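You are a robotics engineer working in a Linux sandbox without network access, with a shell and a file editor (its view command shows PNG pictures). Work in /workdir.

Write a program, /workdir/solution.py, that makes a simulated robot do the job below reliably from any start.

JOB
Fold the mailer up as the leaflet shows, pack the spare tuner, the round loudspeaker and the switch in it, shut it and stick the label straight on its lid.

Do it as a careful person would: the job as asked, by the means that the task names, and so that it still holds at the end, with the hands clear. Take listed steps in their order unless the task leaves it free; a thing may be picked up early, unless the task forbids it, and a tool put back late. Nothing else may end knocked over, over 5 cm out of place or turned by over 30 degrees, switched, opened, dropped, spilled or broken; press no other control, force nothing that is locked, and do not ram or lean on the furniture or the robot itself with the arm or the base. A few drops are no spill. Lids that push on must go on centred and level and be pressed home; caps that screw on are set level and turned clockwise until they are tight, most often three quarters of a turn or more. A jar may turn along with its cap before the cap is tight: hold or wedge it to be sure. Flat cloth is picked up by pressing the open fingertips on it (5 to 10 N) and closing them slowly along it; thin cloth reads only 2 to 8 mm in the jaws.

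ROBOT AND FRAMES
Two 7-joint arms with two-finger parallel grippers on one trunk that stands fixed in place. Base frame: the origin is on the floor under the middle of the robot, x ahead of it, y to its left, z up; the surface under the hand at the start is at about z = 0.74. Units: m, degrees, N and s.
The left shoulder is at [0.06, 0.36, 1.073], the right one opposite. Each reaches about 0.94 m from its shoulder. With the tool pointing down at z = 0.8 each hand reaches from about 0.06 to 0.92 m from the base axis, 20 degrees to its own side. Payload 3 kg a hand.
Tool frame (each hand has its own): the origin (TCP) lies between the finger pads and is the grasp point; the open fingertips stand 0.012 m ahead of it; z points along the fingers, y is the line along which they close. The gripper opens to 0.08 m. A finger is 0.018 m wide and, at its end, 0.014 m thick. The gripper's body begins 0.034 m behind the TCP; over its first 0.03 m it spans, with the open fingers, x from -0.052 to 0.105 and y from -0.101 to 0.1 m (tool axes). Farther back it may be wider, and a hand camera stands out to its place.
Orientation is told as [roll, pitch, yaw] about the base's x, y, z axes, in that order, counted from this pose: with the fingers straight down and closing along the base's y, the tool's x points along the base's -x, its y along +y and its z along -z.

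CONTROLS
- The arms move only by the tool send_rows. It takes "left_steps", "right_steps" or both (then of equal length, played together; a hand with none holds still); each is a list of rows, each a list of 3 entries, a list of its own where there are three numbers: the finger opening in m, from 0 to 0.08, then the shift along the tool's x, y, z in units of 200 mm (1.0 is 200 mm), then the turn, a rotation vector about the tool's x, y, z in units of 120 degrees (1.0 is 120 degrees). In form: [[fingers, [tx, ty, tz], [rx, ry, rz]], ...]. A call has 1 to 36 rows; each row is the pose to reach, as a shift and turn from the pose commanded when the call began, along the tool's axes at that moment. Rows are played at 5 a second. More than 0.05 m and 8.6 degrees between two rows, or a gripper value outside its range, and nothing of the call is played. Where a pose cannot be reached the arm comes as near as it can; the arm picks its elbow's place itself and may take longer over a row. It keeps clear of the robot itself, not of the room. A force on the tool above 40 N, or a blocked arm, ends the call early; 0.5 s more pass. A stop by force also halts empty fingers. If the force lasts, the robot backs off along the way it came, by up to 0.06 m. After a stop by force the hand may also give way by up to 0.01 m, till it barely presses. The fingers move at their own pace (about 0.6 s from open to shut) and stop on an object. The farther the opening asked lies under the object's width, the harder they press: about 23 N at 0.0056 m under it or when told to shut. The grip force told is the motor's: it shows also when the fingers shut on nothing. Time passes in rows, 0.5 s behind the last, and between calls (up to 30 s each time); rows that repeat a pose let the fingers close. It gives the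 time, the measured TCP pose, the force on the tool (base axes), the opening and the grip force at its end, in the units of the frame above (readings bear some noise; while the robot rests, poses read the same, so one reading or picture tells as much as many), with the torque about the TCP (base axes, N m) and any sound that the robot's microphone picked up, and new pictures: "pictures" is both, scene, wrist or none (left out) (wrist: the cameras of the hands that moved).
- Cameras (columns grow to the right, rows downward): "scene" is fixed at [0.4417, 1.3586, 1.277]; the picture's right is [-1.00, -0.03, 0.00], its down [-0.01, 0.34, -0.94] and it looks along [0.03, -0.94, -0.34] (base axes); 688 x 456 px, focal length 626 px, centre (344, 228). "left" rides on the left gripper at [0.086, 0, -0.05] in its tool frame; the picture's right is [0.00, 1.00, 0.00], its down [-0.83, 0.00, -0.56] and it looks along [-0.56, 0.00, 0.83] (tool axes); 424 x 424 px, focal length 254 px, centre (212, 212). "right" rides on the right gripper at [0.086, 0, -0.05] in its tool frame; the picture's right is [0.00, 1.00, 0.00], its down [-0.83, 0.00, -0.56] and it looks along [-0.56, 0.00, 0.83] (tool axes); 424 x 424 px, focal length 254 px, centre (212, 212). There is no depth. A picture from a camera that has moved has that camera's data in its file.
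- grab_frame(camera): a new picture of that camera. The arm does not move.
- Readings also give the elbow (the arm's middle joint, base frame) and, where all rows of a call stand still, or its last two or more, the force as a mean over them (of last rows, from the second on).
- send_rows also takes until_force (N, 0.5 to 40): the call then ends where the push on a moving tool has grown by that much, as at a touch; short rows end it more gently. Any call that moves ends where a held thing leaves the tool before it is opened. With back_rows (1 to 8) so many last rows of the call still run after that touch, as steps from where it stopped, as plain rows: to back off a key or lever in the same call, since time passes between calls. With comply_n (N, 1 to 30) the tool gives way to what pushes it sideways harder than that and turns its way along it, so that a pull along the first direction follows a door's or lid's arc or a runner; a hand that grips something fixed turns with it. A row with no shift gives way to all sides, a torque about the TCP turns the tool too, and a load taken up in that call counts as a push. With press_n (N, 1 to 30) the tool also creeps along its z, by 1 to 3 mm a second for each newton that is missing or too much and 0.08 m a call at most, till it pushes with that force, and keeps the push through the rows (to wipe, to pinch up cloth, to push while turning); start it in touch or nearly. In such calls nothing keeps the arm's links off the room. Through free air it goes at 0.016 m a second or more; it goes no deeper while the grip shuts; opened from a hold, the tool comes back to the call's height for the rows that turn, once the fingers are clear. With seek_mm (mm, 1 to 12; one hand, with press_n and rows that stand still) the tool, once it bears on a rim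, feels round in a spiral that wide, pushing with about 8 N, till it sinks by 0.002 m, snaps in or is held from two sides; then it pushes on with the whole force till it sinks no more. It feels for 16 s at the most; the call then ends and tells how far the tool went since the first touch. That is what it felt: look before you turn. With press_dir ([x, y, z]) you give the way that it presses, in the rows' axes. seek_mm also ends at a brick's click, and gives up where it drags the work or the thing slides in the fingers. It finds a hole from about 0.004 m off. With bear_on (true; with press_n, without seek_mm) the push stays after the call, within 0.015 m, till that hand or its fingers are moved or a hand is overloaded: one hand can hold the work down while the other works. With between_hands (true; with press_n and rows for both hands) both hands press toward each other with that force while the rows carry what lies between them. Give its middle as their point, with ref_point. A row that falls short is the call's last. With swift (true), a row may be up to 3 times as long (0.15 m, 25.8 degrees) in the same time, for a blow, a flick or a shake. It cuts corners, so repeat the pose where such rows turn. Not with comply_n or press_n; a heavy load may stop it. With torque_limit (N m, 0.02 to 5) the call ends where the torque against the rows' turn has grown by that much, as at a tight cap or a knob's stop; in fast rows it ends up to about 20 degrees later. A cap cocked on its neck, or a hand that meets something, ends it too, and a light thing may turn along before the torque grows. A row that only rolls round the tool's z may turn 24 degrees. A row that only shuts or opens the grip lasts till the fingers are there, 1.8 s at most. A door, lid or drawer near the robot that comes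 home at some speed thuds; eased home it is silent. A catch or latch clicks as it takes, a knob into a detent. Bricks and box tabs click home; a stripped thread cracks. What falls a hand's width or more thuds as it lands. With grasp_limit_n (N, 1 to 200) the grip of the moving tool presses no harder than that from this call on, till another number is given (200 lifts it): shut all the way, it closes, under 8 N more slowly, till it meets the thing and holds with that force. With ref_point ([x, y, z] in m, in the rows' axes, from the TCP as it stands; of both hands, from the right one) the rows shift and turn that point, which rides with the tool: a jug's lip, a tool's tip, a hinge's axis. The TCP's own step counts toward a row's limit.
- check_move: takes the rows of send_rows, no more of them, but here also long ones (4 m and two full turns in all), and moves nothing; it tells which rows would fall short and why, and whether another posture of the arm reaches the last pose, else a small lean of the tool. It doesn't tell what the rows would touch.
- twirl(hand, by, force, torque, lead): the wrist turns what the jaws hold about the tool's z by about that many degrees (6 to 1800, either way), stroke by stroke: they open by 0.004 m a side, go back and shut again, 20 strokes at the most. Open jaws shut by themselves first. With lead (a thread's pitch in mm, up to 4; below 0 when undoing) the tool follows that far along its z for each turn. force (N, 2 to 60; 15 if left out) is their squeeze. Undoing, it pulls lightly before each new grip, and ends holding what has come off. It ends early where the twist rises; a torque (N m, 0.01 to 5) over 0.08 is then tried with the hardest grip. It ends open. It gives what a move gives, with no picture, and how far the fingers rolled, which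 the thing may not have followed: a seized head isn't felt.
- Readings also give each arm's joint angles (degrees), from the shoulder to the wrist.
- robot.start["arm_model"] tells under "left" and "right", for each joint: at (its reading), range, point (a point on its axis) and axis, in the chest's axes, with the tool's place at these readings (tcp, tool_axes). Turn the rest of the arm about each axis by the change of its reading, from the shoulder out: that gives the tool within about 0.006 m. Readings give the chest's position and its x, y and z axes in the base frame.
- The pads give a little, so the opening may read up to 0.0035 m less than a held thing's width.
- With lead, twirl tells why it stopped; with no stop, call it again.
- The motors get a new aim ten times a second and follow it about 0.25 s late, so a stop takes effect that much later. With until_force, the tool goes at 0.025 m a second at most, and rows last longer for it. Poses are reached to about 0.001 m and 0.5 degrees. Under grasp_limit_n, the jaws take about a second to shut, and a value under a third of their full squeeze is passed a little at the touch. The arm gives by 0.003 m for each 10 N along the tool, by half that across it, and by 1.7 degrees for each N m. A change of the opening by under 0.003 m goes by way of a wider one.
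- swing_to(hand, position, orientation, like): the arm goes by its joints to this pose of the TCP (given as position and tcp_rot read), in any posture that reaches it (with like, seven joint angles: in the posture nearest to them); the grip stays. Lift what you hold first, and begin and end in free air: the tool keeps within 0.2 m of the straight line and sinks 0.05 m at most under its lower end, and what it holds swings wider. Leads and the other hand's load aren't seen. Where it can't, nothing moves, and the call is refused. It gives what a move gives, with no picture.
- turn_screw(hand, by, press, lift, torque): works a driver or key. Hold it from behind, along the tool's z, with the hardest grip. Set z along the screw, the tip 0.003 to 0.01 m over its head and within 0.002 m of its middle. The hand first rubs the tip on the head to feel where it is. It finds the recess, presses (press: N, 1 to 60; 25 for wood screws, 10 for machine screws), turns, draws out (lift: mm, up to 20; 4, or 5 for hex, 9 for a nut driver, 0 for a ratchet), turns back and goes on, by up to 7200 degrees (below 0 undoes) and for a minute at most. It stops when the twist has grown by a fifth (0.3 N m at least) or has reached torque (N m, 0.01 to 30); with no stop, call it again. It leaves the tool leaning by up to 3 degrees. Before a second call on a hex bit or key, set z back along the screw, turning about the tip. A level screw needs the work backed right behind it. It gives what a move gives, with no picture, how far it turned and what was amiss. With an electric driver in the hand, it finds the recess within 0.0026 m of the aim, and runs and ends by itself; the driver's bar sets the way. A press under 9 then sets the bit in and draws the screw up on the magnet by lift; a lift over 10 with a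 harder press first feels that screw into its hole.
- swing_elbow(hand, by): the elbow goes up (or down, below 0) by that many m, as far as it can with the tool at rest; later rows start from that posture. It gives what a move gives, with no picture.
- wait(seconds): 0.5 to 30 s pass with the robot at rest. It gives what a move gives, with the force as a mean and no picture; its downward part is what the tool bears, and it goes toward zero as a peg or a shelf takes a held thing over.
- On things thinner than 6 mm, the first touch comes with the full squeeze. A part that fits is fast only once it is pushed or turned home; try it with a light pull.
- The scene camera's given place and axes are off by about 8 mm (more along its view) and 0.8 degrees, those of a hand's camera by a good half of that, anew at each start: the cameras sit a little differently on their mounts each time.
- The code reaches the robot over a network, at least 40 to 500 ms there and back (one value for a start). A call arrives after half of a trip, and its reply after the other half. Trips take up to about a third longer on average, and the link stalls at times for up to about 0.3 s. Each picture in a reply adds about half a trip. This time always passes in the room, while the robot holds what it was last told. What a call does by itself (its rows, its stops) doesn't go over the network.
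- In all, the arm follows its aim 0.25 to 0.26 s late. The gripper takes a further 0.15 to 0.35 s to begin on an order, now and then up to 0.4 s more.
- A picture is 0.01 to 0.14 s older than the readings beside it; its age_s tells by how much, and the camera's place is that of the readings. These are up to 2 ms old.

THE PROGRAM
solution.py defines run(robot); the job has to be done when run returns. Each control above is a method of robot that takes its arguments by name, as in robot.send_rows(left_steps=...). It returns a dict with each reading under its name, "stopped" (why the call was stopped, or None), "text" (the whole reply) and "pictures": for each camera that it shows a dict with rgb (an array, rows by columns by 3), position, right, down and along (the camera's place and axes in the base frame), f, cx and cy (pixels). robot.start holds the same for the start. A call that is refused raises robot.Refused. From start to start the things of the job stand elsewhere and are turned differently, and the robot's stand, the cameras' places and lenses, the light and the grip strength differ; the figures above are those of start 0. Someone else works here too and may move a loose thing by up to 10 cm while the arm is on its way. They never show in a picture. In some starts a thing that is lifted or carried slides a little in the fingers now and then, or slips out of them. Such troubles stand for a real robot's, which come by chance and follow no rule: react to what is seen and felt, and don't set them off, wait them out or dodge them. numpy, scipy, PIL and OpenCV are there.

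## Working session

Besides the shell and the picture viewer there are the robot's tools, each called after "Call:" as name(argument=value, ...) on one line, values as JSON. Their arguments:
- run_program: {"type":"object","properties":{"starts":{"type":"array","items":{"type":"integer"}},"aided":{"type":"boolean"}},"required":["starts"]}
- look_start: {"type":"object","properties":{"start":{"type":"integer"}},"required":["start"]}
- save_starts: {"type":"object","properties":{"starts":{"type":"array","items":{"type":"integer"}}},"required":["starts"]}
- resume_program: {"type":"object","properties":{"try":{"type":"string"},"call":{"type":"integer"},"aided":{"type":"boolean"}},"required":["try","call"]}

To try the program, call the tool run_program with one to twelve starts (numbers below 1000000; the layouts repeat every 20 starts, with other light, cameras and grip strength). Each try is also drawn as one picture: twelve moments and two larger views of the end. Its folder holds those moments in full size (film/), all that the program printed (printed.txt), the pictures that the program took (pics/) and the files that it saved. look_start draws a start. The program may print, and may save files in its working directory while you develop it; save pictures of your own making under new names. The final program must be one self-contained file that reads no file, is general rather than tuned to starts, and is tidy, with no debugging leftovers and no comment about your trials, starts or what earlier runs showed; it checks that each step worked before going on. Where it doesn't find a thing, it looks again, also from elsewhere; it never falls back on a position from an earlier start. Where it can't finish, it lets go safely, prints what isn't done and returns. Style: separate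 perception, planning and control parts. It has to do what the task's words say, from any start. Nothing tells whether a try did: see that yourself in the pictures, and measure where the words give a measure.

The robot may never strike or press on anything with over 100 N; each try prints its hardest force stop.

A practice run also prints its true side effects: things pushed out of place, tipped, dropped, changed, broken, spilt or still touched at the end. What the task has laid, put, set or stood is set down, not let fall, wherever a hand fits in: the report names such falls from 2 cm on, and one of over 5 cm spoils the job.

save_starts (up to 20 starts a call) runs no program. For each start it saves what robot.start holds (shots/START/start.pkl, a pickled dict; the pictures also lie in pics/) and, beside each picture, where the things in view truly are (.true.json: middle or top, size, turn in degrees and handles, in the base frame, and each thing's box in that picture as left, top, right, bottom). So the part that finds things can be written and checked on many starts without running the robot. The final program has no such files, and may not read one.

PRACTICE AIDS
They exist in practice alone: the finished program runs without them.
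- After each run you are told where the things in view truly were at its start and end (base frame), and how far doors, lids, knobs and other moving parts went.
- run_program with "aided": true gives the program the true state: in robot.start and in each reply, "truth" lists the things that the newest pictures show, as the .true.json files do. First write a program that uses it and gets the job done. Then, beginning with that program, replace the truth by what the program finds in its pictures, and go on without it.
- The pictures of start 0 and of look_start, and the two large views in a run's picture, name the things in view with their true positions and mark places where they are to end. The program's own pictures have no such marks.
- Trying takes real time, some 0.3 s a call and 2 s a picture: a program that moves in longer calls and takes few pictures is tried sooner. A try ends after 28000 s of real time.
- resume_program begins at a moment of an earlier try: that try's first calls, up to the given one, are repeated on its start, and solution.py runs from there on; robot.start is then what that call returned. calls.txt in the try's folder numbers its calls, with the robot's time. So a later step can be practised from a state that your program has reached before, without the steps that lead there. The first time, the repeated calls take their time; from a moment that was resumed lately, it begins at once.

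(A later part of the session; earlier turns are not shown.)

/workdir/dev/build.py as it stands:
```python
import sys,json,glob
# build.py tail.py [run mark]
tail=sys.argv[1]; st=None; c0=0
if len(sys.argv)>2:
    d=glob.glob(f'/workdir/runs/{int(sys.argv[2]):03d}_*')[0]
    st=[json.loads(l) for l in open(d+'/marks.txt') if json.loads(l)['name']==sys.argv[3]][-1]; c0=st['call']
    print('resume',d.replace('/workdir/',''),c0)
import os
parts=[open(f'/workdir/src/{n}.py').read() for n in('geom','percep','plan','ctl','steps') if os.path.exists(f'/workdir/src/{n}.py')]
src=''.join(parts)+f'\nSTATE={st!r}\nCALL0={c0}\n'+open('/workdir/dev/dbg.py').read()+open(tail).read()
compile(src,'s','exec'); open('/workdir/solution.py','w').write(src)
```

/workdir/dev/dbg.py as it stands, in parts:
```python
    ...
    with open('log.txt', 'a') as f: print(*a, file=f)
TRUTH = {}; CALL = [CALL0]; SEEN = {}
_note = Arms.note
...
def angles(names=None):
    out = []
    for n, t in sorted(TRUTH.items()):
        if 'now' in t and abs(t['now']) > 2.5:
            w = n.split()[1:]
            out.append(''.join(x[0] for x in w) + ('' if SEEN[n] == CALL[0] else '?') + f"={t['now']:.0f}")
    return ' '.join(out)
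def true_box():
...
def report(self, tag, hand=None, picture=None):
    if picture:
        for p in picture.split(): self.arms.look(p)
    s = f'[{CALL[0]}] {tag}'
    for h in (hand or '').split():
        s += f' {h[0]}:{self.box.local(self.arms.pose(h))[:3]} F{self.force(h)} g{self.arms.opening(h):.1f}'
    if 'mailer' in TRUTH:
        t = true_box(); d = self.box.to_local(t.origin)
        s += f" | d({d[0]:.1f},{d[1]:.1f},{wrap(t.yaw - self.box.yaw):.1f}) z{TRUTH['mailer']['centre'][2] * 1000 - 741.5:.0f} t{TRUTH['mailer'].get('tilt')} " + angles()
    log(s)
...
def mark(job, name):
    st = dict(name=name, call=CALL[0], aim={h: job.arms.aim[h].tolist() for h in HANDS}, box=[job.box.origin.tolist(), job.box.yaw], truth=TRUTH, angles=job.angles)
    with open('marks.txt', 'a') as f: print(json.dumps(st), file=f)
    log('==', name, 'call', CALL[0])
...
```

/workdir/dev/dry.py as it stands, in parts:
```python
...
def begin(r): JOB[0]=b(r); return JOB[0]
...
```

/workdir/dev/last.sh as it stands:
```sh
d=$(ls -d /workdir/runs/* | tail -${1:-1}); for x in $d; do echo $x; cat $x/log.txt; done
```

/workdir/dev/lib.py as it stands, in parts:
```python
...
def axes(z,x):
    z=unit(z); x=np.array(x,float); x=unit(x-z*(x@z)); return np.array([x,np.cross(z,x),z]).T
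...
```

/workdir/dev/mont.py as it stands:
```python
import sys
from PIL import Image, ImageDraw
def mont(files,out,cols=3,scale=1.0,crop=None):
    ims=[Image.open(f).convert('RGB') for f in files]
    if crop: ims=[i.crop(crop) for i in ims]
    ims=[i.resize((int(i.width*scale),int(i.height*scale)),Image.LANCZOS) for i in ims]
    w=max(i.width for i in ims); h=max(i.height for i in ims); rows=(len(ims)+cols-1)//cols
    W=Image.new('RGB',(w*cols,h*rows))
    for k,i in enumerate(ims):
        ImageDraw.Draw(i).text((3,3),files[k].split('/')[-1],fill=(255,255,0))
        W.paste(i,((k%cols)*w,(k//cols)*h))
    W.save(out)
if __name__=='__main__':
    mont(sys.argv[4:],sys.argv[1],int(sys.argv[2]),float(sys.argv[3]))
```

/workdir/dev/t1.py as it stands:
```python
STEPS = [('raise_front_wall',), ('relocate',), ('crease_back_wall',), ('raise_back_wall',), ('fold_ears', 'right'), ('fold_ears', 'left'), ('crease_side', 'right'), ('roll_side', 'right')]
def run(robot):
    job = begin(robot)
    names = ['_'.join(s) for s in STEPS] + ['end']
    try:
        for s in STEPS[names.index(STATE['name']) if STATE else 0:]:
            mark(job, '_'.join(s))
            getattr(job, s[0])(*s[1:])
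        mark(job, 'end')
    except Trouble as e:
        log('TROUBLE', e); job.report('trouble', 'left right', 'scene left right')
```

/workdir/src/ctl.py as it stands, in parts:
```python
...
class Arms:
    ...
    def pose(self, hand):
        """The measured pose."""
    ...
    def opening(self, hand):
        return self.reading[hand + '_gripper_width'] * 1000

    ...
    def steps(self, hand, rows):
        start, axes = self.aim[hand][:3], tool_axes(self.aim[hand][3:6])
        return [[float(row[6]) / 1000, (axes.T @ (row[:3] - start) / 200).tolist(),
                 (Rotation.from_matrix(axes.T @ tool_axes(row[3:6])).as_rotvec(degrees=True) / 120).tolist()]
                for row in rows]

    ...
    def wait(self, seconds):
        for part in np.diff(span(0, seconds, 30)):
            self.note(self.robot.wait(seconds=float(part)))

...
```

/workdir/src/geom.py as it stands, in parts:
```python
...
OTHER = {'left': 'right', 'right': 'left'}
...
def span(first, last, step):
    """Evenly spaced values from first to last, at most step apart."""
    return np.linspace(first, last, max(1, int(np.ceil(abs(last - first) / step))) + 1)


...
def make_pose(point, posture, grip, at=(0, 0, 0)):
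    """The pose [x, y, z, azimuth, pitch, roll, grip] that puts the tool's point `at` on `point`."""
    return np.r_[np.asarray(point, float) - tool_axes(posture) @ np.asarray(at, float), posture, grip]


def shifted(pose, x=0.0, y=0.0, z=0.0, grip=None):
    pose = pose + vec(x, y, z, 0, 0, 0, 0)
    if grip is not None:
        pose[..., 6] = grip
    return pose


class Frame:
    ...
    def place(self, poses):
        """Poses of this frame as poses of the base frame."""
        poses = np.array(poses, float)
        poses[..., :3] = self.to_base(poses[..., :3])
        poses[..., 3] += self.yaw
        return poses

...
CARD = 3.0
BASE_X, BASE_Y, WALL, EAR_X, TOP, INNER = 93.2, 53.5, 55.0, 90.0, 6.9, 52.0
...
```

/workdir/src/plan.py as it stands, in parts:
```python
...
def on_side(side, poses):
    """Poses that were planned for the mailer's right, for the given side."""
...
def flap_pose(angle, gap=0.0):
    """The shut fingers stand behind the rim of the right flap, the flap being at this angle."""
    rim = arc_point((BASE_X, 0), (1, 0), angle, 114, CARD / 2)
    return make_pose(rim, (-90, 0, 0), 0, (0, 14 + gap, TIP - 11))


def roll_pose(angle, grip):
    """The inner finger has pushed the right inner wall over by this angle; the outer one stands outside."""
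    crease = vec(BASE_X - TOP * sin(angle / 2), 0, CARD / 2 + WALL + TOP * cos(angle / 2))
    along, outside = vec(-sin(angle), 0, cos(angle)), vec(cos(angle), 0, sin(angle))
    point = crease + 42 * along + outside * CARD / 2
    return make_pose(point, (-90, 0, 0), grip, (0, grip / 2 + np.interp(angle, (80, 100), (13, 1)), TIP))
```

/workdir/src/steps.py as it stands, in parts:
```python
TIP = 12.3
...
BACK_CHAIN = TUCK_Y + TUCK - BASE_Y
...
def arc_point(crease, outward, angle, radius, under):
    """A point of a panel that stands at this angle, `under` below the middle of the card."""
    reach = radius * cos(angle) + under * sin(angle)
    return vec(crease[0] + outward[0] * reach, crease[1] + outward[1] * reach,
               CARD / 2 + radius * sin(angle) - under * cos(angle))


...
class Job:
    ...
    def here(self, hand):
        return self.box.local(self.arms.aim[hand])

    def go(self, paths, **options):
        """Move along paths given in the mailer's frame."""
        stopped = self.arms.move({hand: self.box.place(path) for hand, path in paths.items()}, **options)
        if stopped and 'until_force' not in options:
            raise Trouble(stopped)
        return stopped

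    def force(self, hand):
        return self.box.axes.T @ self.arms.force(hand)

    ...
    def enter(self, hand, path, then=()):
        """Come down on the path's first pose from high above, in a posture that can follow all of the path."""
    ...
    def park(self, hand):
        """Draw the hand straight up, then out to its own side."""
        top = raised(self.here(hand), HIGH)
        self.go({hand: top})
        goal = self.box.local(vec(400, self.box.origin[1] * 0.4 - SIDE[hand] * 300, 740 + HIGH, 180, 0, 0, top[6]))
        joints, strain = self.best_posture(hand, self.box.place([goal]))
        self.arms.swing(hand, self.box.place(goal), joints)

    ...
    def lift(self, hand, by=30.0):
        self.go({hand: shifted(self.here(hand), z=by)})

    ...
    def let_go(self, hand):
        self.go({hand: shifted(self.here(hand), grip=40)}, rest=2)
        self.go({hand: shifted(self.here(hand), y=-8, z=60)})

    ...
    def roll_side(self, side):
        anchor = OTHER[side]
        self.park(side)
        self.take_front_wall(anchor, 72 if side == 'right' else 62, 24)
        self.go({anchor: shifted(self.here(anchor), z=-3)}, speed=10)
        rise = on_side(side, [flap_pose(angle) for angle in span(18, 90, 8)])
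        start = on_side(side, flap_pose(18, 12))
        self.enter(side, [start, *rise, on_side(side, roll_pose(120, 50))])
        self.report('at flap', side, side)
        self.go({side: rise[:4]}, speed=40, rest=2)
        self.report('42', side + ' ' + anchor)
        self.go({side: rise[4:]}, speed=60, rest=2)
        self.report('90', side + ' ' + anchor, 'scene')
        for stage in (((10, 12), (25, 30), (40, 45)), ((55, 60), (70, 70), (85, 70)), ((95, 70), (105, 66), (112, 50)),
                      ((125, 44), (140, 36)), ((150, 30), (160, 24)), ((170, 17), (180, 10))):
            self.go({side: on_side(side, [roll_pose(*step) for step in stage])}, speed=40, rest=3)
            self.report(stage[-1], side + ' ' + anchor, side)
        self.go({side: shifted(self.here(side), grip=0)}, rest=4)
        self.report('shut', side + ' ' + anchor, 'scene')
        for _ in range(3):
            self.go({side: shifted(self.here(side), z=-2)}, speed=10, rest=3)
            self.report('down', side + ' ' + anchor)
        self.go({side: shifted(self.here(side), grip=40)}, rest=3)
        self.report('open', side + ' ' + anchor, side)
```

```bash
cd /workdir; python - <<'E'
import re
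s=open('src/steps.py').read()
i=s.index("        for stage in (((10, 12)")
s=s[:i]+'''        def roll(*stages, **options):
            self.go({side: on_side(side, [roll_pose(*stage) for stage in stages])}, speed=40, rest=3)
            self.report(stages[-1], side + ' ' + anchor, **options)

        roll((10, 12), (25, 30), (40, 45), (55, 60), (70, 70), (85, 70))
        roll((95, 70), (105, 66), (112, 50), (125, 44), (140, 36), picture=side)
        self.arms.wait(10)
        roll((125, 44), (115, 48))

    def lock_side(self, side):
        anchor = OTHER[side]

        def roll(*stages, **options):
            self.go({side: on_side(side, [roll_pose(*stage) for stage in stages])}, speed=40, rest=3)
            self.report(stages[-1], side + ' ' + anchor, **options)

        def push(angle, gap=0):
            rim = arc_point((-50, BASE_Y), (0, 1), angle, BACK_CHAIN, CARD / 2 + gap)
            return on_side(side, make_pose(rim, (180, 15, 0), 0, (0, -14, TIP - 14)))

        self.let_go(anchor)
        self.report('let go', side, side)
        self.enter(anchor, [push(68, 25), push(80), push(96)])
        self.report('behind', anchor, 'scene')
        self.go({anchor: [push(angle) for angle in span(68, 88, 5)]}, speed=40, rest=2)
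        self.report('88', side + ' ' + anchor, 'scene')
        self.go({anchor: [push(angle) for angle in span(88, 96, 5)]}, speed=40, rest=2)
        self.report('96', side + ' ' + anchor, side)
        roll((125, 44), (140, 36), picture=side)
        roll((150, 30), (160, 24), picture=side)
        roll((170, 17), (180, 10), picture=side)
        self.go({side: shifted(self.here(side), grip=0)}, rest=4)
        self.report('shut', side + ' ' + anchor, 'scene')
        for _ in range(3):
            self.go({side: shifted(self.here(side), z=-2)}, speed=10, rest=3)
            self.report('down', side + ' ' + anchor)
        self.go({side: shifted(self.here(side), grip=40)}, rest=3)
        self.report('open', side + ' ' + anchor, side)
'''
open('src/steps.py','w').write(s)
s=open('src/plan.py').read()
s=s.replace("""    rim = arc_point((BASE_X, 0), (1, 0), angle, 114, CARD / 2)
    return make_pose(rim, (-90, 0, 0), 0,""","""    rim = arc_point((BASE_X, 0), (1, 0), angle, 114, CARD / 2)
    return make_pose(rim, (-90, 14, 0), 0,""").replace("return make_pose(point, (-90, 0, 0), grip,","return make_pose(point + (0, -2, 1), (-90, 14, 0), grip,")
open('src/plan.py','w').write(s)
s=open('dev/t1.py').read()
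s=s.replace("('roll_side', 'right')]","('roll_side', 'right'), ('lock_side', 'right')]")
open('dev/t1.py','w').write(s)
E
python dev/build.py dev/t1.py 31 roll_side_right; python dev/dry.py | cut -c1-250
```

```text
resume runs/031_start16 151
== roll_side_right
   posture left [ -1. -11.  35. 139.  40.  42. -84.] strain 0.2 [0.  0.1 0.  0.  0.  0.  0.1 0. ]
   posture right [ 21. -18.  -7. 150. -10.  35.  21.] strain 1.4 [0.1 0.2 0.8 0.  0.  0.2 0.  0. ]
roll:self.go({side: on_side(side, [roll_pose(*stage) fo {'hands R:palm': 13, 'hands L:xbox': 13}
roll:self.go({side: on_side(side, [roll_pose(*stage) fo {'hands L:xbox': 13, 'hands R:palm': 12}
== lock_side_right
let_go:self.go({hand: shifted(self.here(hand), grip=40)}, {'hands R:palm': 12}
let_go:self.go({hand: shifted(self.here(hand), y=-8, z=60 {'hands L:xbox': 10, 'hands R:palm2': 10}
lock_side:self.enter(anchor, [push(68, 25), push(80), push(9 {'hands R:palm2': 23}
   posture left [ 15.  26.  13.  92.   9.  56. -68.] strain 1.0 [0.  0.  0.9 0.  0.  0.1 0.  0. ]
roll:self.go({side: on_side(side, [roll_pose(*stage) fo {'r right front ear/palm': 2}
lock_side:self.go({side: shifted(self.here(side), grip=0)},  {'r right front ear/palm': 2}
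lock_side:self.go({side: shifted(self.here(side), z=-2)}, sp {'r right front ear/palm': 0}
lock_side:self.go({side: shifted(self.here(side), z=-2)}, sp {'r right front ear/palm': -1}
lock_side:self.go({side: shifted(self.here(side), z=-2)}, sp {'r right front ear/palm': -3, 'r right inner wall/palm': 3}
lock_side:self.go({side: shifted(self.here(side), grip=40)}, {'r right front ear/palm': -3, 'r right inner wall/palm': 3}
== end
```

```bash
cd /workdir; python - <<'E'
s=open('src/plan.py').read()
s=s.replace("make_pose(rim, (-90, 14, 0), 0,","make_pose(rim, (-90, 0, 0), 0,").replace("return make_pose(point + (0, -2, 1), (-90, 14, 0), grip,","return make_pose(point, (-90, pitch, 0), grip,").replace("def roll_pose(angle, grip):","def roll_pose(angle, grip, pitch=0.0):")
open('src/plan.py','w').write(s)
s=open('src/steps.py').read()
i=s.index("    def lock_side")
t=s[i:].replace("roll_pose(*stage)","roll_pose(*stage, 12)").replace("        self.report('behind'","        roll((115, 48))\n        self.report('behind'")
open('src/steps.py','w').write(s[:i]+t)
E
python dev/build.py dev/t1.py 31 roll_side_right; python dev/dry.py | cut -c1-250
```

```text
resume runs/031_start16 151
== roll_side_right
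   posture left [ -1. -11.  35. 139.  40.  42. -84.] strain 0.2 [0.  0.1 0.  0.  0.  0.  0.1 0. ]
   posture right [  7. -12.   6. 140.   2.  53.  12.] strain 0.9 [0.  0.  0.8 0.  0.  0.1 0.  0. ]
roll:self.go({side: on_side(side, [roll_pose(*stage) fo {'hands R:palm': 22, 'hands L:xbox': 20}
roll:self.go({side: on_side(side, [roll_pose(*stage) fo {'hands L:xbox': 20, 'hands R:palm': 22}
== lock_side_right
let_go:self.go({hand: shifted(self.here(hand), grip=40)}, {'hands R:palm': 22}
let_go:self.go({hand: shifted(self.here(hand), y=-8, z=60 {'hands L:xbox': 19, 'hands R:palm2': 19}
lock_side:self.enter(anchor, [push(68, 25), push(80), push(9 {'hands R:palm2': 28}
   posture left [ 15.  26.  13.  92.   9.  56. -68.] strain 1.5 [0.  0.  1.4 0.  0.  0.1 0.  0. ]
roll:self.go({side: on_side(side, [roll_pose(*stage, 12 {'r right front ear/palm': 3}
lock_side:self.go({side: shifted(self.here(side), grip=0)},  {'r right front ear/palm': 3}
lock_side:self.go({side: shifted(self.here(side), z=-2)}, sp {'r right front ear/palm': 1}
lock_side:self.go({side: shifted(self.here(side), z=-2)}, sp {'r right front ear/palm': 0}
lock_side:self.go({side: shifted(self.here(side), z=-2)}, sp {'r right front ear/palm': -2, 'r right inner wall/palm': 3}
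lock_side:self.go({side: shifted(self.here(side), grip=40)}, {'r right front ear/palm': -2, 'r right inner wall/palm': 3}
== end
```

Call:
resume_program(try="runs/031_start16", call=151, aided=true)

```text
start 16: the program ran to its end; ended at 477 s after 45 calls; force stops 0; side effects: pc mailer flap is still touched; pc mailer right roll is still touched; picture: runs/032_start16/film.png
truly, at the start (base frame, m): mailer middle [0.436, -0.097, 0.741], turned -15.0 degrees; spare tuner middle [0.423, 0.311, 0.753], turned -158.0 degrees; mailer inside top [0.437, -0.093, 0.743], turned -15.0 degrees; round loudspeaker middle [0.495, 0.346, 0.757], turned 112.0 degrees; switch middle [0.569, 0.377, 0.755], turned 112.0 degrees; label middle [0.436, -0.42, 0.815], turned -99.0 degrees; mailer right outer wall middle [0.553, -0.127, 0.741], turned to -0.0 degrees (shut 90.0, open 0.0); mailer right wall top middle [0.583, -0.135, 0.741], turned to 0.0 degrees (shut 90.0, open 0.0); mailer right front ear middle [0.525, -0.203, 0.741], turned to -0.0 degrees (shut 90.0, open 0.0); mailer right inner wall middle [0.612, -0.143, 0.741], turned to 0.0 degrees (shut 90.0, open 0.0); mailer right back ear middle [0.566, -0.048, 0.741], turned to 0.0 degrees (shut 90.0, open 0.0); mailer front wall middle [0.415, -0.175, 0.741], turned to 0.0 degrees (shut 90.0, open 0.0); mailer back wall middle [0.456, -0.018, 0.741], turned to -0.0 degrees (shut 90.0, open 0.0); order board middle [0.495, 0.346, 0.743], turned 112.0 degrees; mailer right lid wing middle [0.575, 0.033, 0.741], turned to 0.0 degrees (shut 90.0, open 0.0); mailer tuck flap middle [0.496, 0.132, 0.741], turned to -0.0 degrees (shut 90.0, open 0.0)
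truly, at the end (base frame, m): mailer middle [0.5, -0.03, 0.741], turned -87.0 degrees; spare tuner middle [0.423, 0.311, 0.753], turned -158.0 degrees; round loudspeaker middle [0.495, 0.346, 0.757], turned 112.0 degrees; switch middle [0.569, 0.377, 0.755], turned 112.0 degrees; label middle [0.436, -0.42, 0.815], turned -99.0 degrees; mailer right outer wall middle [0.504, -0.123, 0.769], turned to 89.8 degrees (shut 90.0, open 0.0); mailer right inner wall middle [0.504, -0.116, 0.771], turned to 106.0 degrees (shut 90.0, open 0.0); mailer right wall top middle [0.504, -0.12, 0.798], turned to 72.9 degrees (shut 90.0, open 0.0); mailer right front ear middle [0.471, -0.122, 0.77], turned to 89.5 degrees (shut 90.0, open 0.0); mailer tuck flap middle [0.541, -0.028, 0.924], turned to 1.4 degrees (shut 90.0, open 0.0); mailer right lid wing middle [0.553, -0.129, 0.849], turned to 0.4 degrees (shut 90.0, open 0.0); mailer back wall middle [0.552, -0.027, 0.769], turned to 91.4 degrees (shut 90.0, open 0.0); mailer front wall middle [0.443, -0.033, 0.769], turned to 82.8 degrees (shut 90.0, open 0.0); mailer lid middle [0.548, -0.027, 0.848], turned to 3.1 degrees (shut 90.0, open 0.0); mailer left lid wing middle [0.542, 0.074, 0.849], turned to 0.1 degrees (shut 90.0, open 0.0); mailer left back ear middle [0.525, 0.059, 0.767], turned to 94.8 degrees (shut 90.0, open 0.0)
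truly, parts that move: mailer right outer wall turns from 90 (shut) to 0 (open) degrees: -0 at the start, -0 to 90 on the way, 89.8 at the end; mailer right wall top turns from 90 (shut) to 0 (open) degrees: 0 at the start, 0 to 73.5 on the way, 72.9 at the end; mailer right front ear turns from 90 (shut) to 0 (open) degrees: -0 at the start, -0 to 96.6 on the way, 89.5 at the end; mailer right inner wall turns from 90 (shut) to 0 (open) degrees: 0 at the start, 0 to 108.8 on the way, 106 at the end; mailer right back ear turns from 90 (shut) to 0 (open) degrees: 0 at the start, 0 to 95.6 on the way, 89.5 at the end; mailer front wall turns from 90 (shut) to 0 (open) degrees: 0 at the start, 0 to 90.1 on the way, 82.8 at the end; mailer back wall turns from 90 (shut) to 0 (open) degrees: -0 at the start, -0 to 91.9 on the way, 91.4 at the end; mailer right lid wing turns from 90 (shut) to 0 (open) degrees: 0 at the start, 0 to 9.5 on the way, 0.4 at the end
```

```bash
cd /workdir; sh dev/last.sh
```

```text
/workdir/runs/032_start16
== roll_side_right call 151
   posture left [ -1. -11.  35. 139.  40.  42. -84.] strain 0.2 [0.  0.1 0.  0.  0.  0.  0.1 0. ]
[158] gripped l:[-71.8 -54.   42.7] F[0.3 0.  0.1] g2.7 | d(-1.0,-0.2,-0.0) z0 t0 bw=71 fw=90 lbe=95 lfe=88 rbe=95 rfe=92 row?=26
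   posture right [  7. -12.   6. 140.   2.  53.  12.] strain 0.9 [0.  0.  0.8 0.  0.  0.1 0.  0. ]
[163] at flap r:[228.1  -1.5  36.2] F[ 0.6 -0.3  0. ] g0.0 | d(-0.8,0.2,0.0) z0 t0 bw=71 fw=90 lbe=95 lfe=88 rbe=95 rfe?=92 row=25
[164] 42 r:[193.   -0.2  78.1] F[1.9 0.  1.4] g0.0 l:[-71.9 -53.3  42.4] F[ 0.1 -1.1  7.6] g2.7 | d(-0.9,0.6,0.2) z-0 t0 bw=71 fw=90 lbe=95 lfe=88 rbe=95 rfe?=92 riw=3 row=38 rwt=4
[166] 90 r:[107.4  -0.4 116.6] F[ 0.8 -0.2  0.1] g0.0 l:[-72.  -53.1  42.4] F[-0.3 -0.8  7.7] g2.7 | d(-1.0,0.7,0.3) z0 t0 bw=71 fw=90 lbe=95 lfe=88 rbe?=95 rfe?=92 riw=6 row=84 rwt=7
[167] (85, 70) r:[92.2  0.1 79.6] F[-0.4  0.1  1.6] g69.8 l:[-72.  -53.   42.4] F[ 0.1 -0.8  7.3] g2.7 | d(-1.0,1.2,0.4) z-0 t0 bw=71 fw=90 lbe=95 lfe=88 rbe?=95 rfe?=92 riw=15 row=89 rwt=67
[169] (140, 36) r:[76.5  0.6 41.3] F[-1.6  0.3  4.9] g36.9 l:[-72.  -53.   42.4] F[-0.1 -0.7  7.2] g2.7 | d(-1.0,0.8,0.2) z-0 t0 bw=71 fw=90 lbe=95 lfe=88 rbe?=95 rfe=97 riw=97 row=88 rwt=43
[171] (115, 48) r:[72.9 -0.4 55.5] F[ 0.8 -0.4 -0.2] g48.0 l:[-71.9 -52.9  42.3] F[ 0.3 -0.2  7.3] g2.7 | d(-1.0,1.0,0.2) z-0 t0 bw=72 fw=90 lbe=95 lfe=88 rbe?=95 rfe=97 riw=76 row=87 rwt=43
== lock_side_right call 171
[174] let go r:[73.  -0.3 55.7] F[0.5 0.6 0.6] g48.0 | d(-3.0,1.1,0.0) z-0 t0 bw=72 fw=83 lbe=95 lfe=88 rbe?=95 rfe=97 riw=76 row=85 rwt=44
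   posture left [ 15.  26.  13.  92.   9.  56. -68.] strain 1.5 [0.  0.  1.4 0.  0.  0.1 0.  0. ]
[178] (115, 48) r:[73.1 -2.5 56.5] F[0.3 0.  1.8] g47.9 l:[-47.  168.5 179.3] F[-0.3  0.6 -0.3] g0.0 | d(-2.6,1.3,-0.3) z-0 t0 bw=72 fw=83 lbe=95 lfe?=88 rbe?=95 rfe=97 riw=79 row=85 rwt=42
[179] behind l:[-47.  168.5 179.3] F[-0.3  0.6 -0.3] g0.0 | d(-2.7,1.3,-0.3) z-0 t0 bw=72 fw=83 lbe?=95 lfe?=88 rbe=88 rfe=97 riw=79 row=85 rwt=42
[181] 88 r:[73.  -2.6 56.4] F[-0.1 -0.1  1. ] g47.8 l:[-51.1  77.1 206. ] F[-0.1  0.2  0.3] g0.0 | d(-4.0,0.7,0.1) z-0 t0 bw=86 fw=83 lbe?=95 lfe?=88 rbe=89 rfe=95 riw=79 row=84 rwt=43
[183] 96 r:[73.  -2.6 56.5] F[-0.  -0.9  1. ] g47.8 l:[-50.5  47.7 205.7] F[-0.3  0.1  0.2] g0.0 | d(-4.4,-0.2,0.7) z0 t0 bw=92 fw=83 lbe?=95 lfe?=88 l=5 rbe=89 rfe=95 riw=79 row=83 rwt=44
[185] (140, 36) r:[77.8 -2.1 41.3] F[-0.8 -0.1  1.9] g36.3 l:[-50.5  47.7 205.6] F[ 0.3  0.4 -0.1] g0.0 | d(-2.6,-4.9,4.0) z-0 t0 bw=92 fw=84 lbe?=95 lfe?=88 l=3 rbe=89 rfe=89 riw=94 row=86 rwt=50
[187] (160, 24) r:[80.  -2.2 38.9] F[-6.4 -0.9 15.7] g29.1 l:[-50.6  47.8 205.8] F[ 0.7  1.6 -0.1] g0.0 | d(-2.6,-5.2,4.0) z-0 t0 bw=92 fw=84 lbe?=95 lfe?=88 rbe=89 rfe=89 riw=99 rlw=3 row=87 rwt=51 tf=4
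[189] (180, 10) r:[86.4 -2.1 34.2] F[-7.6 -1.7 20.1] g21.0 l:[-50.3  48.4 206.4] F[1.6 3.2 0.5] g0.0 | d(1.0,-6.3,4.6) z-0 t0 bw=91 fw=84 lbe?=95 lfe?=88 rbe=89 rfe=89 riw=109 rlw=10 row=89 rwt=54 tf=8
[191] shut r:[90.6 -3.  28.9] F[-2.7  0.3 13.3] g9.7 l:[-50.6  47.4 205.9] F[1.2 2.4 0.3] g0.0 | d(0.6,-5.9,3.2) z0 t0 bw=91 fw=84 lbe=95 lfe?=88 l=3 rbe?=90 rfe=90 riw=107 row=90 rwt=73
[192] down r:[90.6 -2.8 28.9] F[ 1.5 -4.7 13.6] g9.6 l:[-50.6  47.4 206. ] F[0.3 0.3 0.1] g0.0 | d(0.6,-5.4,3.1) z-0 t0 bw=91 fw=84 lbe=95 lfe?=88 l=3 rbe?=90 rfe=90 riw=107 row=90 rwt=73
[193] down r:[90.5 -2.7 28.9] F[ 3.5 -6.5 20.9] g9.6 l:[-50.6  47.3 206.1] F[0.4 0.3 0.1] g0.0 | d(0.5,-5.2,3.0) z-0 t0 bw=91 fw=84 lbe=95 lfe?=88 l=3 rbe?=90 rfe=90 riw=107 row=90 rwt=73
[194] down r:[90.5 -2.6 28.8] F[ 1.6 -5.5 24.5] g9.5 l:[-50.6  47.2 206.1] F[ 0.3  0.5 -0. ] g0.0 | d(0.5,-5.1,2.9) z0 t0 bw=91 fw=84 lbe=95 lfe?=88 l=3 rbe?=90 rfe=90 riw=107 row=90 rwt=74
[196] open r:[90.6 -2.2 29. ] F[ 0.1 -0.2  0.6] g40.1 l:[-50.6  47.6 205.9] F[-0.1  0.2 -0.1] g0.0 | d(-0.1,-5.3,2.8) z-0 t0 bw=91 fw=83 lbe=95 lfe?=88 l=3 rbe?=90 rfe=90 riw=106 row=90 rwt=73
== end call 196
```

```bash
cd /workdir/runs/032_start16/pics; ls *.png | tr '\n' ' '; python ../../../dev/mont.py /workdir/view/a.png 3 1.2 $(ls *_right.png | tail -6)
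```

```text
201_right.png 204_scene.png 207_right.png 213_right.png 218_scene.png 220_scene.png 222_right.png 224_right.png 226_right.png 228_right.png 230_scene.png 235_right.png 
```

View /workdir/view/a.png

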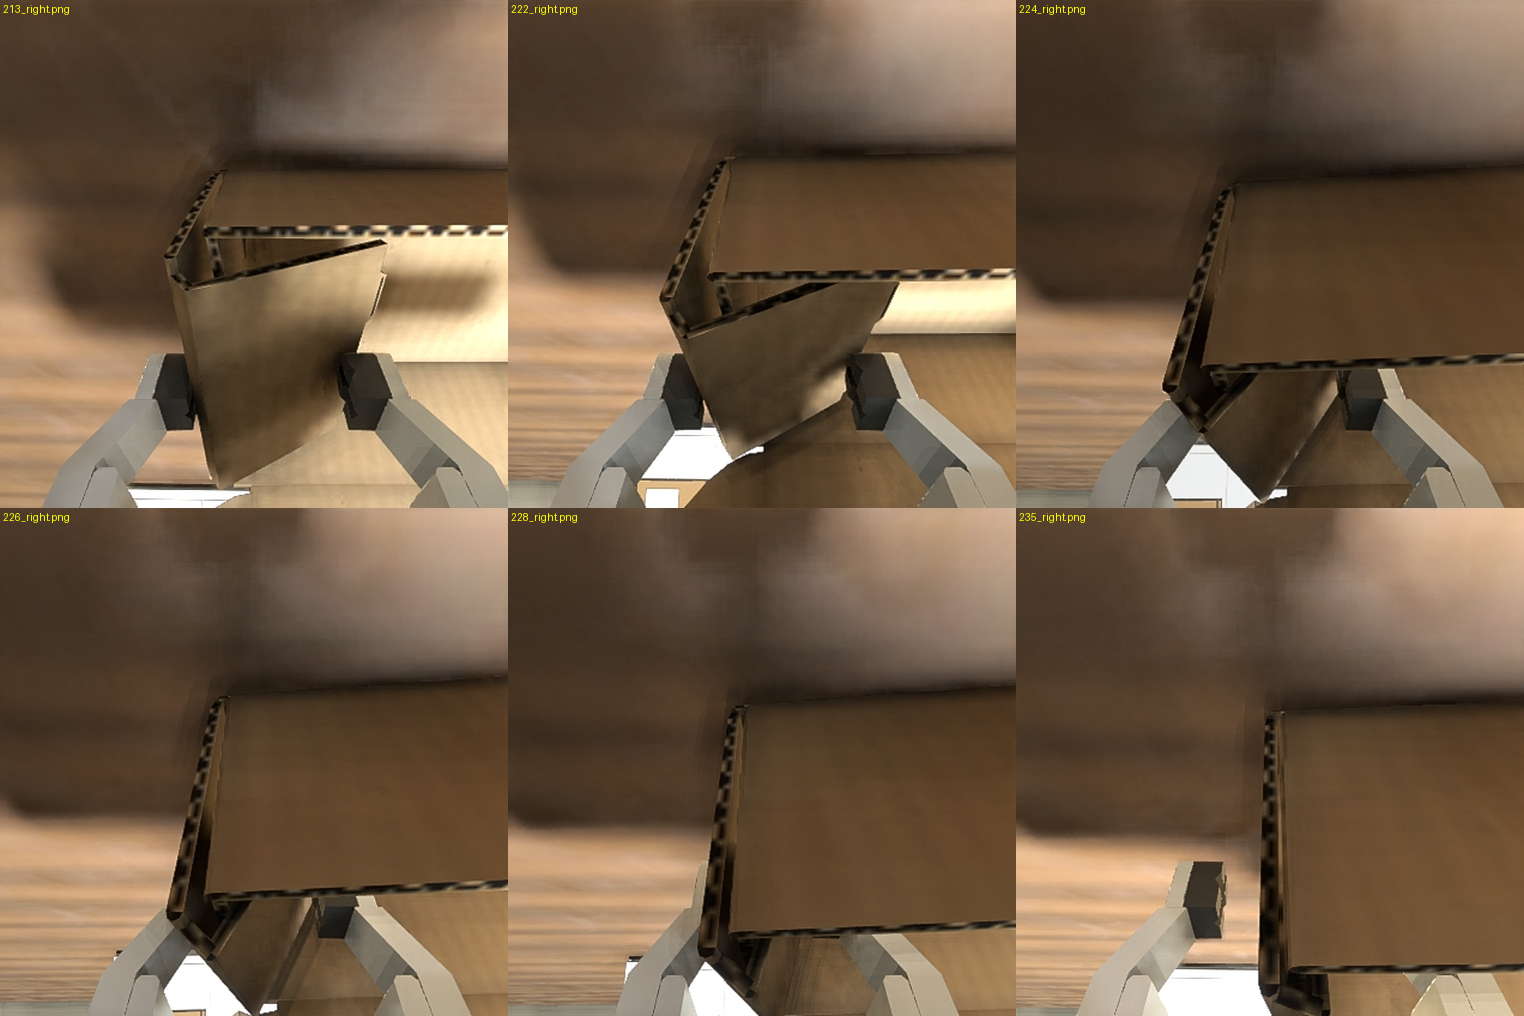

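```bash
cd /workdir; cat > dev/t2.py <<'E'
def run(robot):
    job = begin(robot); s = job
    s.lift('right', 80); s.report('lifted', 'right left', 'right')
    s.box = true_box()
    for y in (-22,):
        p = make_pose((87, y, 66), (-90, 20, 0), 0, (0, 0, TIP))
        s.go({'right': [shifted(p, z=30), p]}, speed=60, rest=2)
        for k in range(7):
            s.go({'right': shifted(s.here('right'), z=-2)}, speed=8, rest=2); s.report('down', 'right')
            if s.force('right')[2] > 28: break
        s.lift('right', 40); s.report('up', 'right', 'right')
    s.go({'left': shifted(s.here('left'), y=50)}); s.report('free', 'left', 'scene')
    s.park('left')
    s.go({'right': make_pose((20, -25, 110), (180, 25, 0), 80)}, speed=80); s.report('look', 'right', 'right')
    mark(job, 'end')
E
python dev/build.py dev/t2.py 32 end
```

```text
resume runs/032_start16 196
```

Call:
resume_program(try="runs/032_start16", call=196, aided=true)

```text
start 16: the program ran to its end; ended at 501 s after 18 calls; force stops 0; side effects: none; picture: runs/033_start16/film.png
truly, at the start (base frame, m): mailer middle [0.436, -0.097, 0.741], turned -15.0 degrees; spare tuner middle [0.423, 0.311, 0.753], turned -158.0 degrees; mailer inside top [0.437, -0.093, 0.743], turned -15.0 degrees; round loudspeaker middle [0.495, 0.346, 0.757], turned 112.0 degrees; switch middle [0.569, 0.377, 0.755], turned 112.0 degrees; label middle [0.436, -0.42, 0.815], turned -99.0 degrees; mailer right outer wall middle [0.553, -0.127, 0.741], turned to -0.0 degrees (shut 90.0, open 0.0); mailer right wall top middle [0.583, -0.135, 0.741], turned to 0.0 degrees (shut 90.0, open 0.0); mailer right front ear middle [0.525, -0.203, 0.741], turned to -0.0 degrees (shut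 90.0, open 0.0); mailer right inner wall middle [0.612, -0.143, 0.741], turned to 0.0 degrees (shut 90.0, open 0.0); mailer right back ear middle [0.566, -0.048, 0.741], turned to 0.0 degrees (shut 90.0, open 0.0); mailer front wall middle [0.415, -0.175, 0.741], turned to 0.0 degrees (shut 90.0, open 0.0); mailer back wall middle [0.456, -0.018, 0.741], turned to -0.0 degrees (shut 90.0, open 0.0); order board middle [0.495, 0.346, 0.743], turned 112.0 degrees; mailer right lid wing middle [0.575, 0.033, 0.741], turned to 0.0 degrees (shut 90.0, open 0.0); mailer tuck flap middle [0.496, 0.132, 0.741], turned to -0.0 degrees (shut 90.0, open 0.0)
truly, at the end (base frame, m): mailer middle [0.492, -0.035, 0.741], turned -85.0 degrees; spare tuner middle [0.423, 0.311, 0.753], turned -158.0 degrees; mailer inside top [0.496, -0.035, 0.743], turned -85.0 degrees; round loudspeaker middle [0.495, 0.346, 0.757], turned 112.0 degrees; switch middle [0.569, 0.377, 0.755], turned 112.0 degrees; label middle [0.436, -0.42, 0.815], turned -99.0 degrees; mailer front wall middle [0.435, -0.04, 0.769], turned to 82.7 degrees (shut 90.0, open 0.0); mailer right inner wall middle [0.5, -0.136, 0.8], turned to 62.0 degrees (shut 90.0, open 0.0); mailer lid middle [0.565, -0.03, 0.847], turned to 1.0 degrees (shut 90.0, open 0.0); mailer right front ear middle [0.466, -0.129, 0.77], turned to 87.4 degrees (shut 90.0, open 0.0); mailer back wall middle [0.551, -0.031, 0.769], turned to 79.1 degrees (shut 90.0, open 0.0); mailer right back ear middle [0.535, -0.122, 0.772], turned to 89.5 degrees (shut 90.0, open 0.0); mailer right wall top middle [0.502, -0.162, 0.788], turned to 47.9 degrees (shut 90.0, open 0.0); mailer right lid wing middle [0.573, -0.131, 0.848], turned to 0.5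 degrees (shut 90.0, open 0.0); mailer right outer wall middle [0.501, -0.146, 0.763], turned to 51.4 degrees (shut 90.0, open 0.0); mailer tuck flap middle [0.577, -0.029, 0.921], turned to 1.2 degrees (shut 90.0, open 0.0)
truly, parts that move: mailer right outer wall turns from 90 (shut) to 0 (open) degrees: -0 at the start, -0 to 90 on the way, 51.4 at the end; mailer right wall top turns from 90 (shut) to 0 (open) degrees: 0 at the start, 0 to 87.1 on the way, 47.9 at the end; mailer right front ear turns from 90 (shut) to 0 (open) degrees: -0 at the start, -0 to 96.7 on the way, 87.4 at the end; mailer right inner wall turns from 90 (shut) to 0 (open) degrees: 0 at the start, 0 to 109.3 on the way, 62 at the end; mailer right back ear turns from 90 (shut) to 0 (open) degrees: 0 at the start, 0 to 99.5 on the way, 89.5 at the end; mailer front wall turns from 90 (shut) to 0 (open) degrees: 0 at the start, 0 to 90.1 on the way, 82.7 at the end; mailer back wall turns from 90 (shut) to 0 (open) degrees: -0 at the start, -0 to 91.9 on the way, 79.1 at the end; mailer right lid wing turns from 90 (shut) to 0 (open) degrees: 0 at the start, 0 to 10.4 on the way, 0.5 at the end
```

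```bash
cd /workdir; sh dev/last.sh
```

```text
/workdir/runs/033_start16
[198] lifted r:[ 93.7  -2.  100.8] F[0.2 1.3 0.5] g40.0 l:[-50.5  48.1 205.6] F[-0.4  0.7  0.5] g0.0 | d(7.5,-9.1,3.4) z-0 t0 bw=92 fw?=83 lbe?=95 lfe?=88 rbe=90 rfe=90 riw=63 row=89 rwt=65
[200] down r:[ 86.  -26.2  75.3] F[ 0.2 -0.4  0.6] g0.2 | d(-0.2,-0.8,0.3) z-0 t0 bw?=92 fw=83 lbe?=95 lfe?=88 rbe=90 rfe=90 riw=63 row=88 rwt=65
[201] down r:[ 86.9 -25.9  75. ] F[ 0.7 -0.   2.6] g0.2 | d(-0.1,-1.1,0.6) z-0 t0 bw?=92 fw=83 lbe?=95 lfe?=88 rbe=90 rfe=90 riw=63 row=88 rwt=63
[202] down r:[ 86.9 -25.9  74.7] F[ 1.  -0.4  7.7] g0.2 | d(-0.1,-1.1,0.6) z-0 t0 bw?=92 fw=83 lbe?=95 lfe?=88 rbe=90 rfe=90 riw=63 row=88 rwt=64
[203] down r:[ 85.4 -25.8  73.3] F[-0.1 -0.8  9.6] g0.2 | d(0.1,-1.0,0.5) z-0 t0 bw?=92 fw=83 lbe?=95 lfe?=88 rbe=90 rfe=90 riw=63 row=89 rwt=72
[204] down r:[ 85.3 -25.8  72.2] F[-0.  -1.5 10.2] g0.2 | d(0.1,-1.0,0.6) z-0 t0 bw?=92 fw=83 lbe?=95 lfe?=88 rbe=90 rfe=90 riw=63 row=89 rwt=82
[205] down r:[ 84.9 -25.9  71.7] F[ 0.6 -0.7 13.8] g0.2 | d(0.0,-1.0,0.7) z-0 t0 bw?=92 fw=83 lbe?=95 lfe?=88 rbe=90 rfe=90 riw=63 row=89 rwt=84
[206] down r:[ 85.4 -25.8  71.3] F[-0.2 -0.6 19.3] g0.2 | d(0.0,-1.0,0.7) z-0 t0 bw?=92 fw=83 lbe?=95 lfe?=88 rbe=90 rfe=89 riw=63 row=89 rwt=87
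[208] up r:[ 84.9 -28.4 101.8] F[ 0.2 -0.1  0.3] g0.2 | d(-1.8,-3.6,1.0) z-0 t0 bw?=92 fw=83 lbe?=95 lfe?=88 rbe=90 rfe=87 riw=62 row=51 rwt=48
[210] free l:[-54.4 109.6 205. ] F[-0.6 -0.2  0. ] g0.0 | d(-2.2,-3.7,1.1) z-0 t0 bw?=92 fw=83 lbe?=95 lfe?=88 rbe=90 rfe=87 riw=62 row=51 rwt=48
[214] look r:[ 20.6 -26.1 109.2] F[-0.2 -0.1 -0.1] g80.2 | d(-2.3,-3.8,1.2) z-0 t0 bw=79 fw=83 lbe?=95 lfe?=88 rbe=90 rfe=87 riw=62 row=51 rwt=48
== end call 214
```

```bash
cd /workdir; python - <<'E'
s=open('src/steps.py').read()
i=s.index("        roll((125, 44), (140, 36), picture=side)\n        roll((150, 30)")
s=s[:i]+'''        roll((125, 44), (140, 36))

        def pinch(grip, z):
            return on_side(side, make_pose((BASE_X + 2 - grip / 2, -3, z), (-90, 10, 0), grip))

        for grip in (28, 20, 14, 9):
            self.go({side: pinch(grip, 38)}, speed=20, rest=3)
            self.report(grip, side + ' ' + anchor)
        for z in (32, 29, 27, 25, 23, 21, 19):
            self.go({side: pinch(9, z)}, speed=10, rest=3)
            self.report(z, side + ' ' + anchor)
            if self.force(side)[2] > 28:
                break
        self.go({side: shifted(self.here(side), z=8)}, speed=20, rest=3)
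        self.report('eased', side)
        self.go({side: shifted(self.here(side), grip=30)}, rest=3)
        self.lift(side, 60)
        self.report('open', side + ' ' + anchor, side)
'''
open('src/steps.py','w').write(s)
E
python dev/build.py dev/t1.py 32 lock_side_right
```

```text
resume runs/032_start16 171
```

Call:
resume_program(try="runs/032_start16", call=171, aided=true)

```text
start 16: the program ran to its end; ended at 487 s after 28 calls; force stops 0; side effects: pc mailer right side is still touched; pc mailer right inner is still touched; pc mailer flap is still touched; picture: runs/034_start16/film.png
truly, at the start (base frame, m): mailer middle [0.436, -0.097, 0.741], turned -15.0 degrees; spare tuner middle [0.423, 0.311, 0.753], turned -158.0 degrees; mailer inside top [0.437, -0.093, 0.743], turned -15.0 degrees; round loudspeaker middle [0.495, 0.346, 0.757], turned 112.0 degrees; switch middle [0.569, 0.377, 0.755], turned 112.0 degrees; label middle [0.436, -0.42, 0.815], turned -99.0 degrees; mailer right outer wall middle [0.553, -0.127, 0.741], turned to -0.0 degrees (shut 90.0, open 0.0); mailer right wall top middle [0.583, -0.135, 0.741], turned to 0.0 degrees (shut 90.0, open 0.0); mailer right front ear middle [0.525, -0.203, 0.741], turned to -0.0 degrees (shut 90.0, open 0.0); mailer right inner wall middle [0.612, -0.143, 0.741], turned to 0.0 degrees (shut 90.0, open 0.0); mailer right back ear middle [0.566, -0.048, 0.741], turned to 0.0 degrees (shut 90.0, open 0.0); mailer front wall middle [0.415, -0.175, 0.741], turned to 0.0 degrees (shut 90.0, open 0.0); mailer back wall middle [0.456, -0.018, 0.741], turned to -0.0 degrees (shut 90.0, open 0.0); order board middle [0.495, 0.346, 0.743], turned 112.0 degrees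; mailer right lid wing middle [0.575, 0.033, 0.741], turned to 0.0 degrees (shut 90.0, open 0.0); mailer tuck flap middle [0.496, 0.132, 0.741], turned to -0.0 degrees (shut 90.0, open 0.0)
truly, at the end (base frame, m): mailer middle [0.5, -0.044, 0.776], turned -84.0 degrees; spare tuner middle [0.423, 0.311, 0.753], turned -158.0 degrees; mailer inside top [0.504, -0.044, 0.778], turned -84.0 degrees; round loudspeaker middle [0.495, 0.346, 0.757], turned 112.0 degrees; switch middle [0.569, 0.377, 0.755], turned 112.0 degrees; label middle [0.436, -0.42, 0.815], turned -99.0 degrees; mailer right inner wall middle [0.504, -0.11, 0.824], turned to 82.9 degrees (shut 90.0, open 0.0); mailer right outer wall middle [0.507, -0.131, 0.821], turned to 89.6 degrees (shut 90.0, open 0.0); mailer right wall top middle [0.504, -0.123, 0.848], turned to 65.8 degrees (shut 90.0, open 0.0); mailer right front ear middle [0.473, -0.131, 0.819], turned to 89.5 degrees (shut 90.0, open 0.0); mailer right back ear middle [0.536, -0.125, 0.82], turned to 89.5 degrees (shut 90.0, open 0.0); mailer tuck flap middle [0.531, -0.008, 0.958], turned to 1.5 degrees (shut 90.0, open 0.0); mailer lid middle [0.541, -0.02, 0.884], turned to 1.4 degrees (shut 90.0, open 0.0); mailer right lid wing middle [0.551, -0.12, 0.903], turned to 0.3 degrees (shut 90.0, open 0.0); mailer front wall middle [0.442, -0.046, 0.8], turned to 82.6 degrees (shut 90.0, open 0.0); mailer back wall middle [0.55, -0.034, 0.807], turned to 91.5 degrees (shut 90.0, open 0.0)
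truly, parts that move: mailer right outer wall turns from 90 (shut) to 0 (open) degrees: -0 at the start, -0 to 90 on the way, 89.6 at the end; mailer right wall top turns from 90 (shut) to 0 (open) degrees: 0 at the start, 0 to 70.1 on the way, 65.8 at the end; mailer right front ear turns from 90 (shut) to 0 (open) degrees: -0 at the start, -0 to 96.7 on the way, 89.5 at the end; mailer right inner wall turns from 90 (shut) to 0 (open) degrees: 0 at the start, 0 to 111.6 on the way, 82.9 at the end; mailer right back ear turns from 90 (shut) to 0 (open) degrees: 0 at the start, 0 to 99.5 on the way, 89.5 at the end; mailer front wall turns from 90 (shut) to 0 (open) degrees: 0 at the start, 0 to 90.1 on the way, 82.6 at the end; mailer back wall turns from 90 (shut) to 0 (open) degrees: -0 at the start, -0 to 91.9 on the way, 91.5 at the end; mailer right lid wing turns from 90 (shut) to 0 (open) degrees: 0 at the start, 0 to 11.2 on the way, 0.3 at the end
```

```bash
cd /workdir; sh dev/last.sh | tail -n +9
```

```text
[184] (140, 36) r:[77.9 -2.1 40.9] F[-0.8  0.1  2.1] g36.1 l:[-50.6  47.5 206.3] F[0.3 0.3 0.3] g0.0 | d(-2.9,-5.0,4.2) z-0 t0 bw=92 fw=84 lbe?=95 lfe?=88 l=3 rbe=89 rfe=89 riw=96 row=86 rwt=48
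[185] 28 r:[80.5 -2.7 40.6] F[-1.6  0.2  4.3] g31.0 l:[-50.5  47.6 206.3] F[0.1 0.6 0.2] g0.0 | d(-1.5,-6.7,4.7) z-0 t0 bw=92 fw=84 lbe?=95 lfe?=88 rbe=89 rfe=89 riw=99 row=87 rwt=49
[186] 20 r:[83.8 -3.3 40.8] F[-2.8 -1.3  5.3] g28.1 l:[-50.4  47.7 206.4] F[1.1 1.7 0.6] g0.0 | d(0.5,-7.1,4.7) z0 t0 bw=92 fw=84 lbe?=95 lfe?=88 rbe=89 rfe=89 riw=101 rlw=4 row=87 rwt=49 tf=3
[187] 14 r:[86.4 -3.7 40.6] F[-4.  -1.5  7.4] g27.0 l:[-50.5  47.7 206.2] F[1.3 1.8 0.4] g0.0 | d(2.7,-7.8,4.8) z-0 t0 bw=92 fw=84 lbe?=95 lfe?=88 rbe=89 rfe=89 riw=100 rlw=6 row=87 rwt=51 tf=4
[188] 9 r:[89.8 -3.7 39.6] F[-2.9 -1.2  6.7] g20.7 l:[-50.5  47.8 206.5] F[1.3 2.  0.6] g0.0 | d(3.8,-7.9,5.0) z0 t0 bw=91 fw=85 lbe?=95 lfe?=88 rbe=89 rfe=89 riw=108 rlw=10 row=88 rwt=53 tf=4
[189] 32 r:[90.5 -3.4 38.3] F[ 3.  -2.6 16.9] g18.6 l:[-50.5  47.6 206.3] F[1.  2.5 0.2] g0.0 | d(3.8,-7.8,4.9) z-0 t0 bw=91 fw=85 lbe?=95 lfe?=88 rbe=89 rfe=89 riw=106 rlw=11 row=89 rwt=58 tf=5
[190] 29 r:[90.6 -2.7 29. ] F[ 0.4 -0.5  1.6] g9.0 l:[-50.5  47.5 206.2] F[-0.2  0.4 -0.1] g0.0 | d(0.3,-0.6,0.3) z0 t0 bw=92 fw=83 lbe?=95 lfe?=88 rbe=90 rfe=90 riw=112 row=90 rwt=68
[191] 27 r:[90.4 -2.6 28.8] F[ 1.2 -1.8  6.8] g9.1 l:[-50.7  47.5 206.2] F[-0.1  0.7 -0.4] g0.0 | d(0.1,-1.3,0.8) z0 t0 bw=92 fw=83 lbe?=95 lfe?=88 rbe=90 rfe=90 riw=111 row=90 rwt=69
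[192] 25 r:[90.4 -2.5 28.7] F[ 0.8 -3.5 11.7] g9.6 l:[-50.7  47.4 206.2] F[-0.2  0.8 -0.1] g0.0 | d(-0.0,-1.4,1.0) z0 t0 bw=92 fw=83 lbe?=95 lfe?=88 rbe=90 rfe=90 riw=111 row=90 rwt=69
[193] 23 r:[90.4 -2.5 28.7] F[ 1.2 -4.  14.2] g9.6 l:[-50.7  47.3 206.3] F[-0.4  0.6 -0. ] g0.0 | d(-0.0,-1.4,1.0) z0 t0 bw=92 fw=83 lbe?=95 lfe?=88 rbe=90 rfe=90 riw=111 row=90 rwt=69
[194] 21 r:[90.3 -2.4 28.6] F[ 1.7 -2.6 17.9] g9.7 l:[-50.7  47.3 206.3] F[-0.5  0.8 -0. ] g0.0 | d(-0.0,-1.4,1.0) z0 t0 bw=92 fw=83 lbe?=95 lfe?=88 rbe=90 rfe=90 riw=110 row=90 rwt=69
[195] 19 r:[89.9 -2.4 28.2] F[ 3.6 -6.3 23.5] g9.8 l:[-50.7  47.2 206.4] F[-0.1  0.7  0.1] g0.0 | d(-0.0,-1.2,0.9) z-0 t0 bw=92 fw=83 lbe?=95 lfe?=88 l=6 rbe=90 rfe=90 riw=109 row=90 rwt=70
[196] eased r:[89.9 -2.4 28.4] F[ 1.2 -0.1  3.2] g9.7 | d(-0.3,-1.1,0.8) z-0 t0 bw=92 fw=83 lbe?=95 lfe?=88 l=6 rbe=90 rfe=90 riw=110 row=90 rwt=69
[199] open r:[89.7 -2.1 88.1] F[ 0.1  0.9 -1. ] g29.9 l:[-50.7  47.6 206. ] F[-0.2  0.8  0.7] g0.0 | d(6.5,-10.3,8.1) z34 t11 bw=92 fw=83 lbe?=95 lfe?=88 rbe=90 rfe=90 riw=83 row=90 rwt=66
== end call 199
```

```bash
cd /workdir; python - <<'E'
s=open('dev/dbg.py').read()
s=s.replace('''f"={t['now']:.0f}")''','''f"={t['now']:.{DIG[0]}f}")''').replace("TRUTH = {};","DIG = [0]; TRUTH = {};")
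s=s.replace("""g{self.arms.opening(h):.1f}'""","""g{self.arms.opening(h):.1f}' + (f" M{1000 * self.box.axes.T @ self.arms.reading[h + '_moment']} G{self.arms.reading[h + '_gripper_force']}" if DIG[0] else '')""")
s=s.replace("if 'now' in t and abs(t['now']) > 2.5:","if 'now' in t and abs(t['now']) > 2.5 and (SEEN[n] == CALL[0] or not DIG[0]):")
open('dev/dbg.py','w').write(s)
E
cat > dev/t2.py <<'E'
def run(robot):
    job = begin(robot); s = job; DIG[0] = 1
    def pinch(grip, z, pitch=10, roll=0, x=0):
        return make_pose((BASE_X + 2 - grip / 2 + x, -3, z), (-90, pitch, roll), grip)
    s.arms.aim['right'] = s.box.place(pinch(9, 29)); s.arms.aim['left'] = s.arms.pose('left'); s.arms.aim['left'][6] = 0
    def do(*a):
        s.go({'right': pinch(*a)}, speed=10, spin=10, rest=3); s.report(a, 'right')
    do(9, 29); do(9, 25); do(9, 21); do(5, 21); do(5, 21, 10, 6); do(5, 21, 10, 12); do(5, 21, 10, 0); do(5, 21, 10, -6); do(5, 21, 10, -12); do(5, 21, 10, 0)
    do(9, 21); do(12, 21); do(16, 21); do(16, 19); do(9, 21); do(9, 21, 3); do(9, 17, 3)
    mark(job, 'end')
E
python dev/build.py dev/t2.py 34 end
```

```text
resume runs/034_start16 199
```

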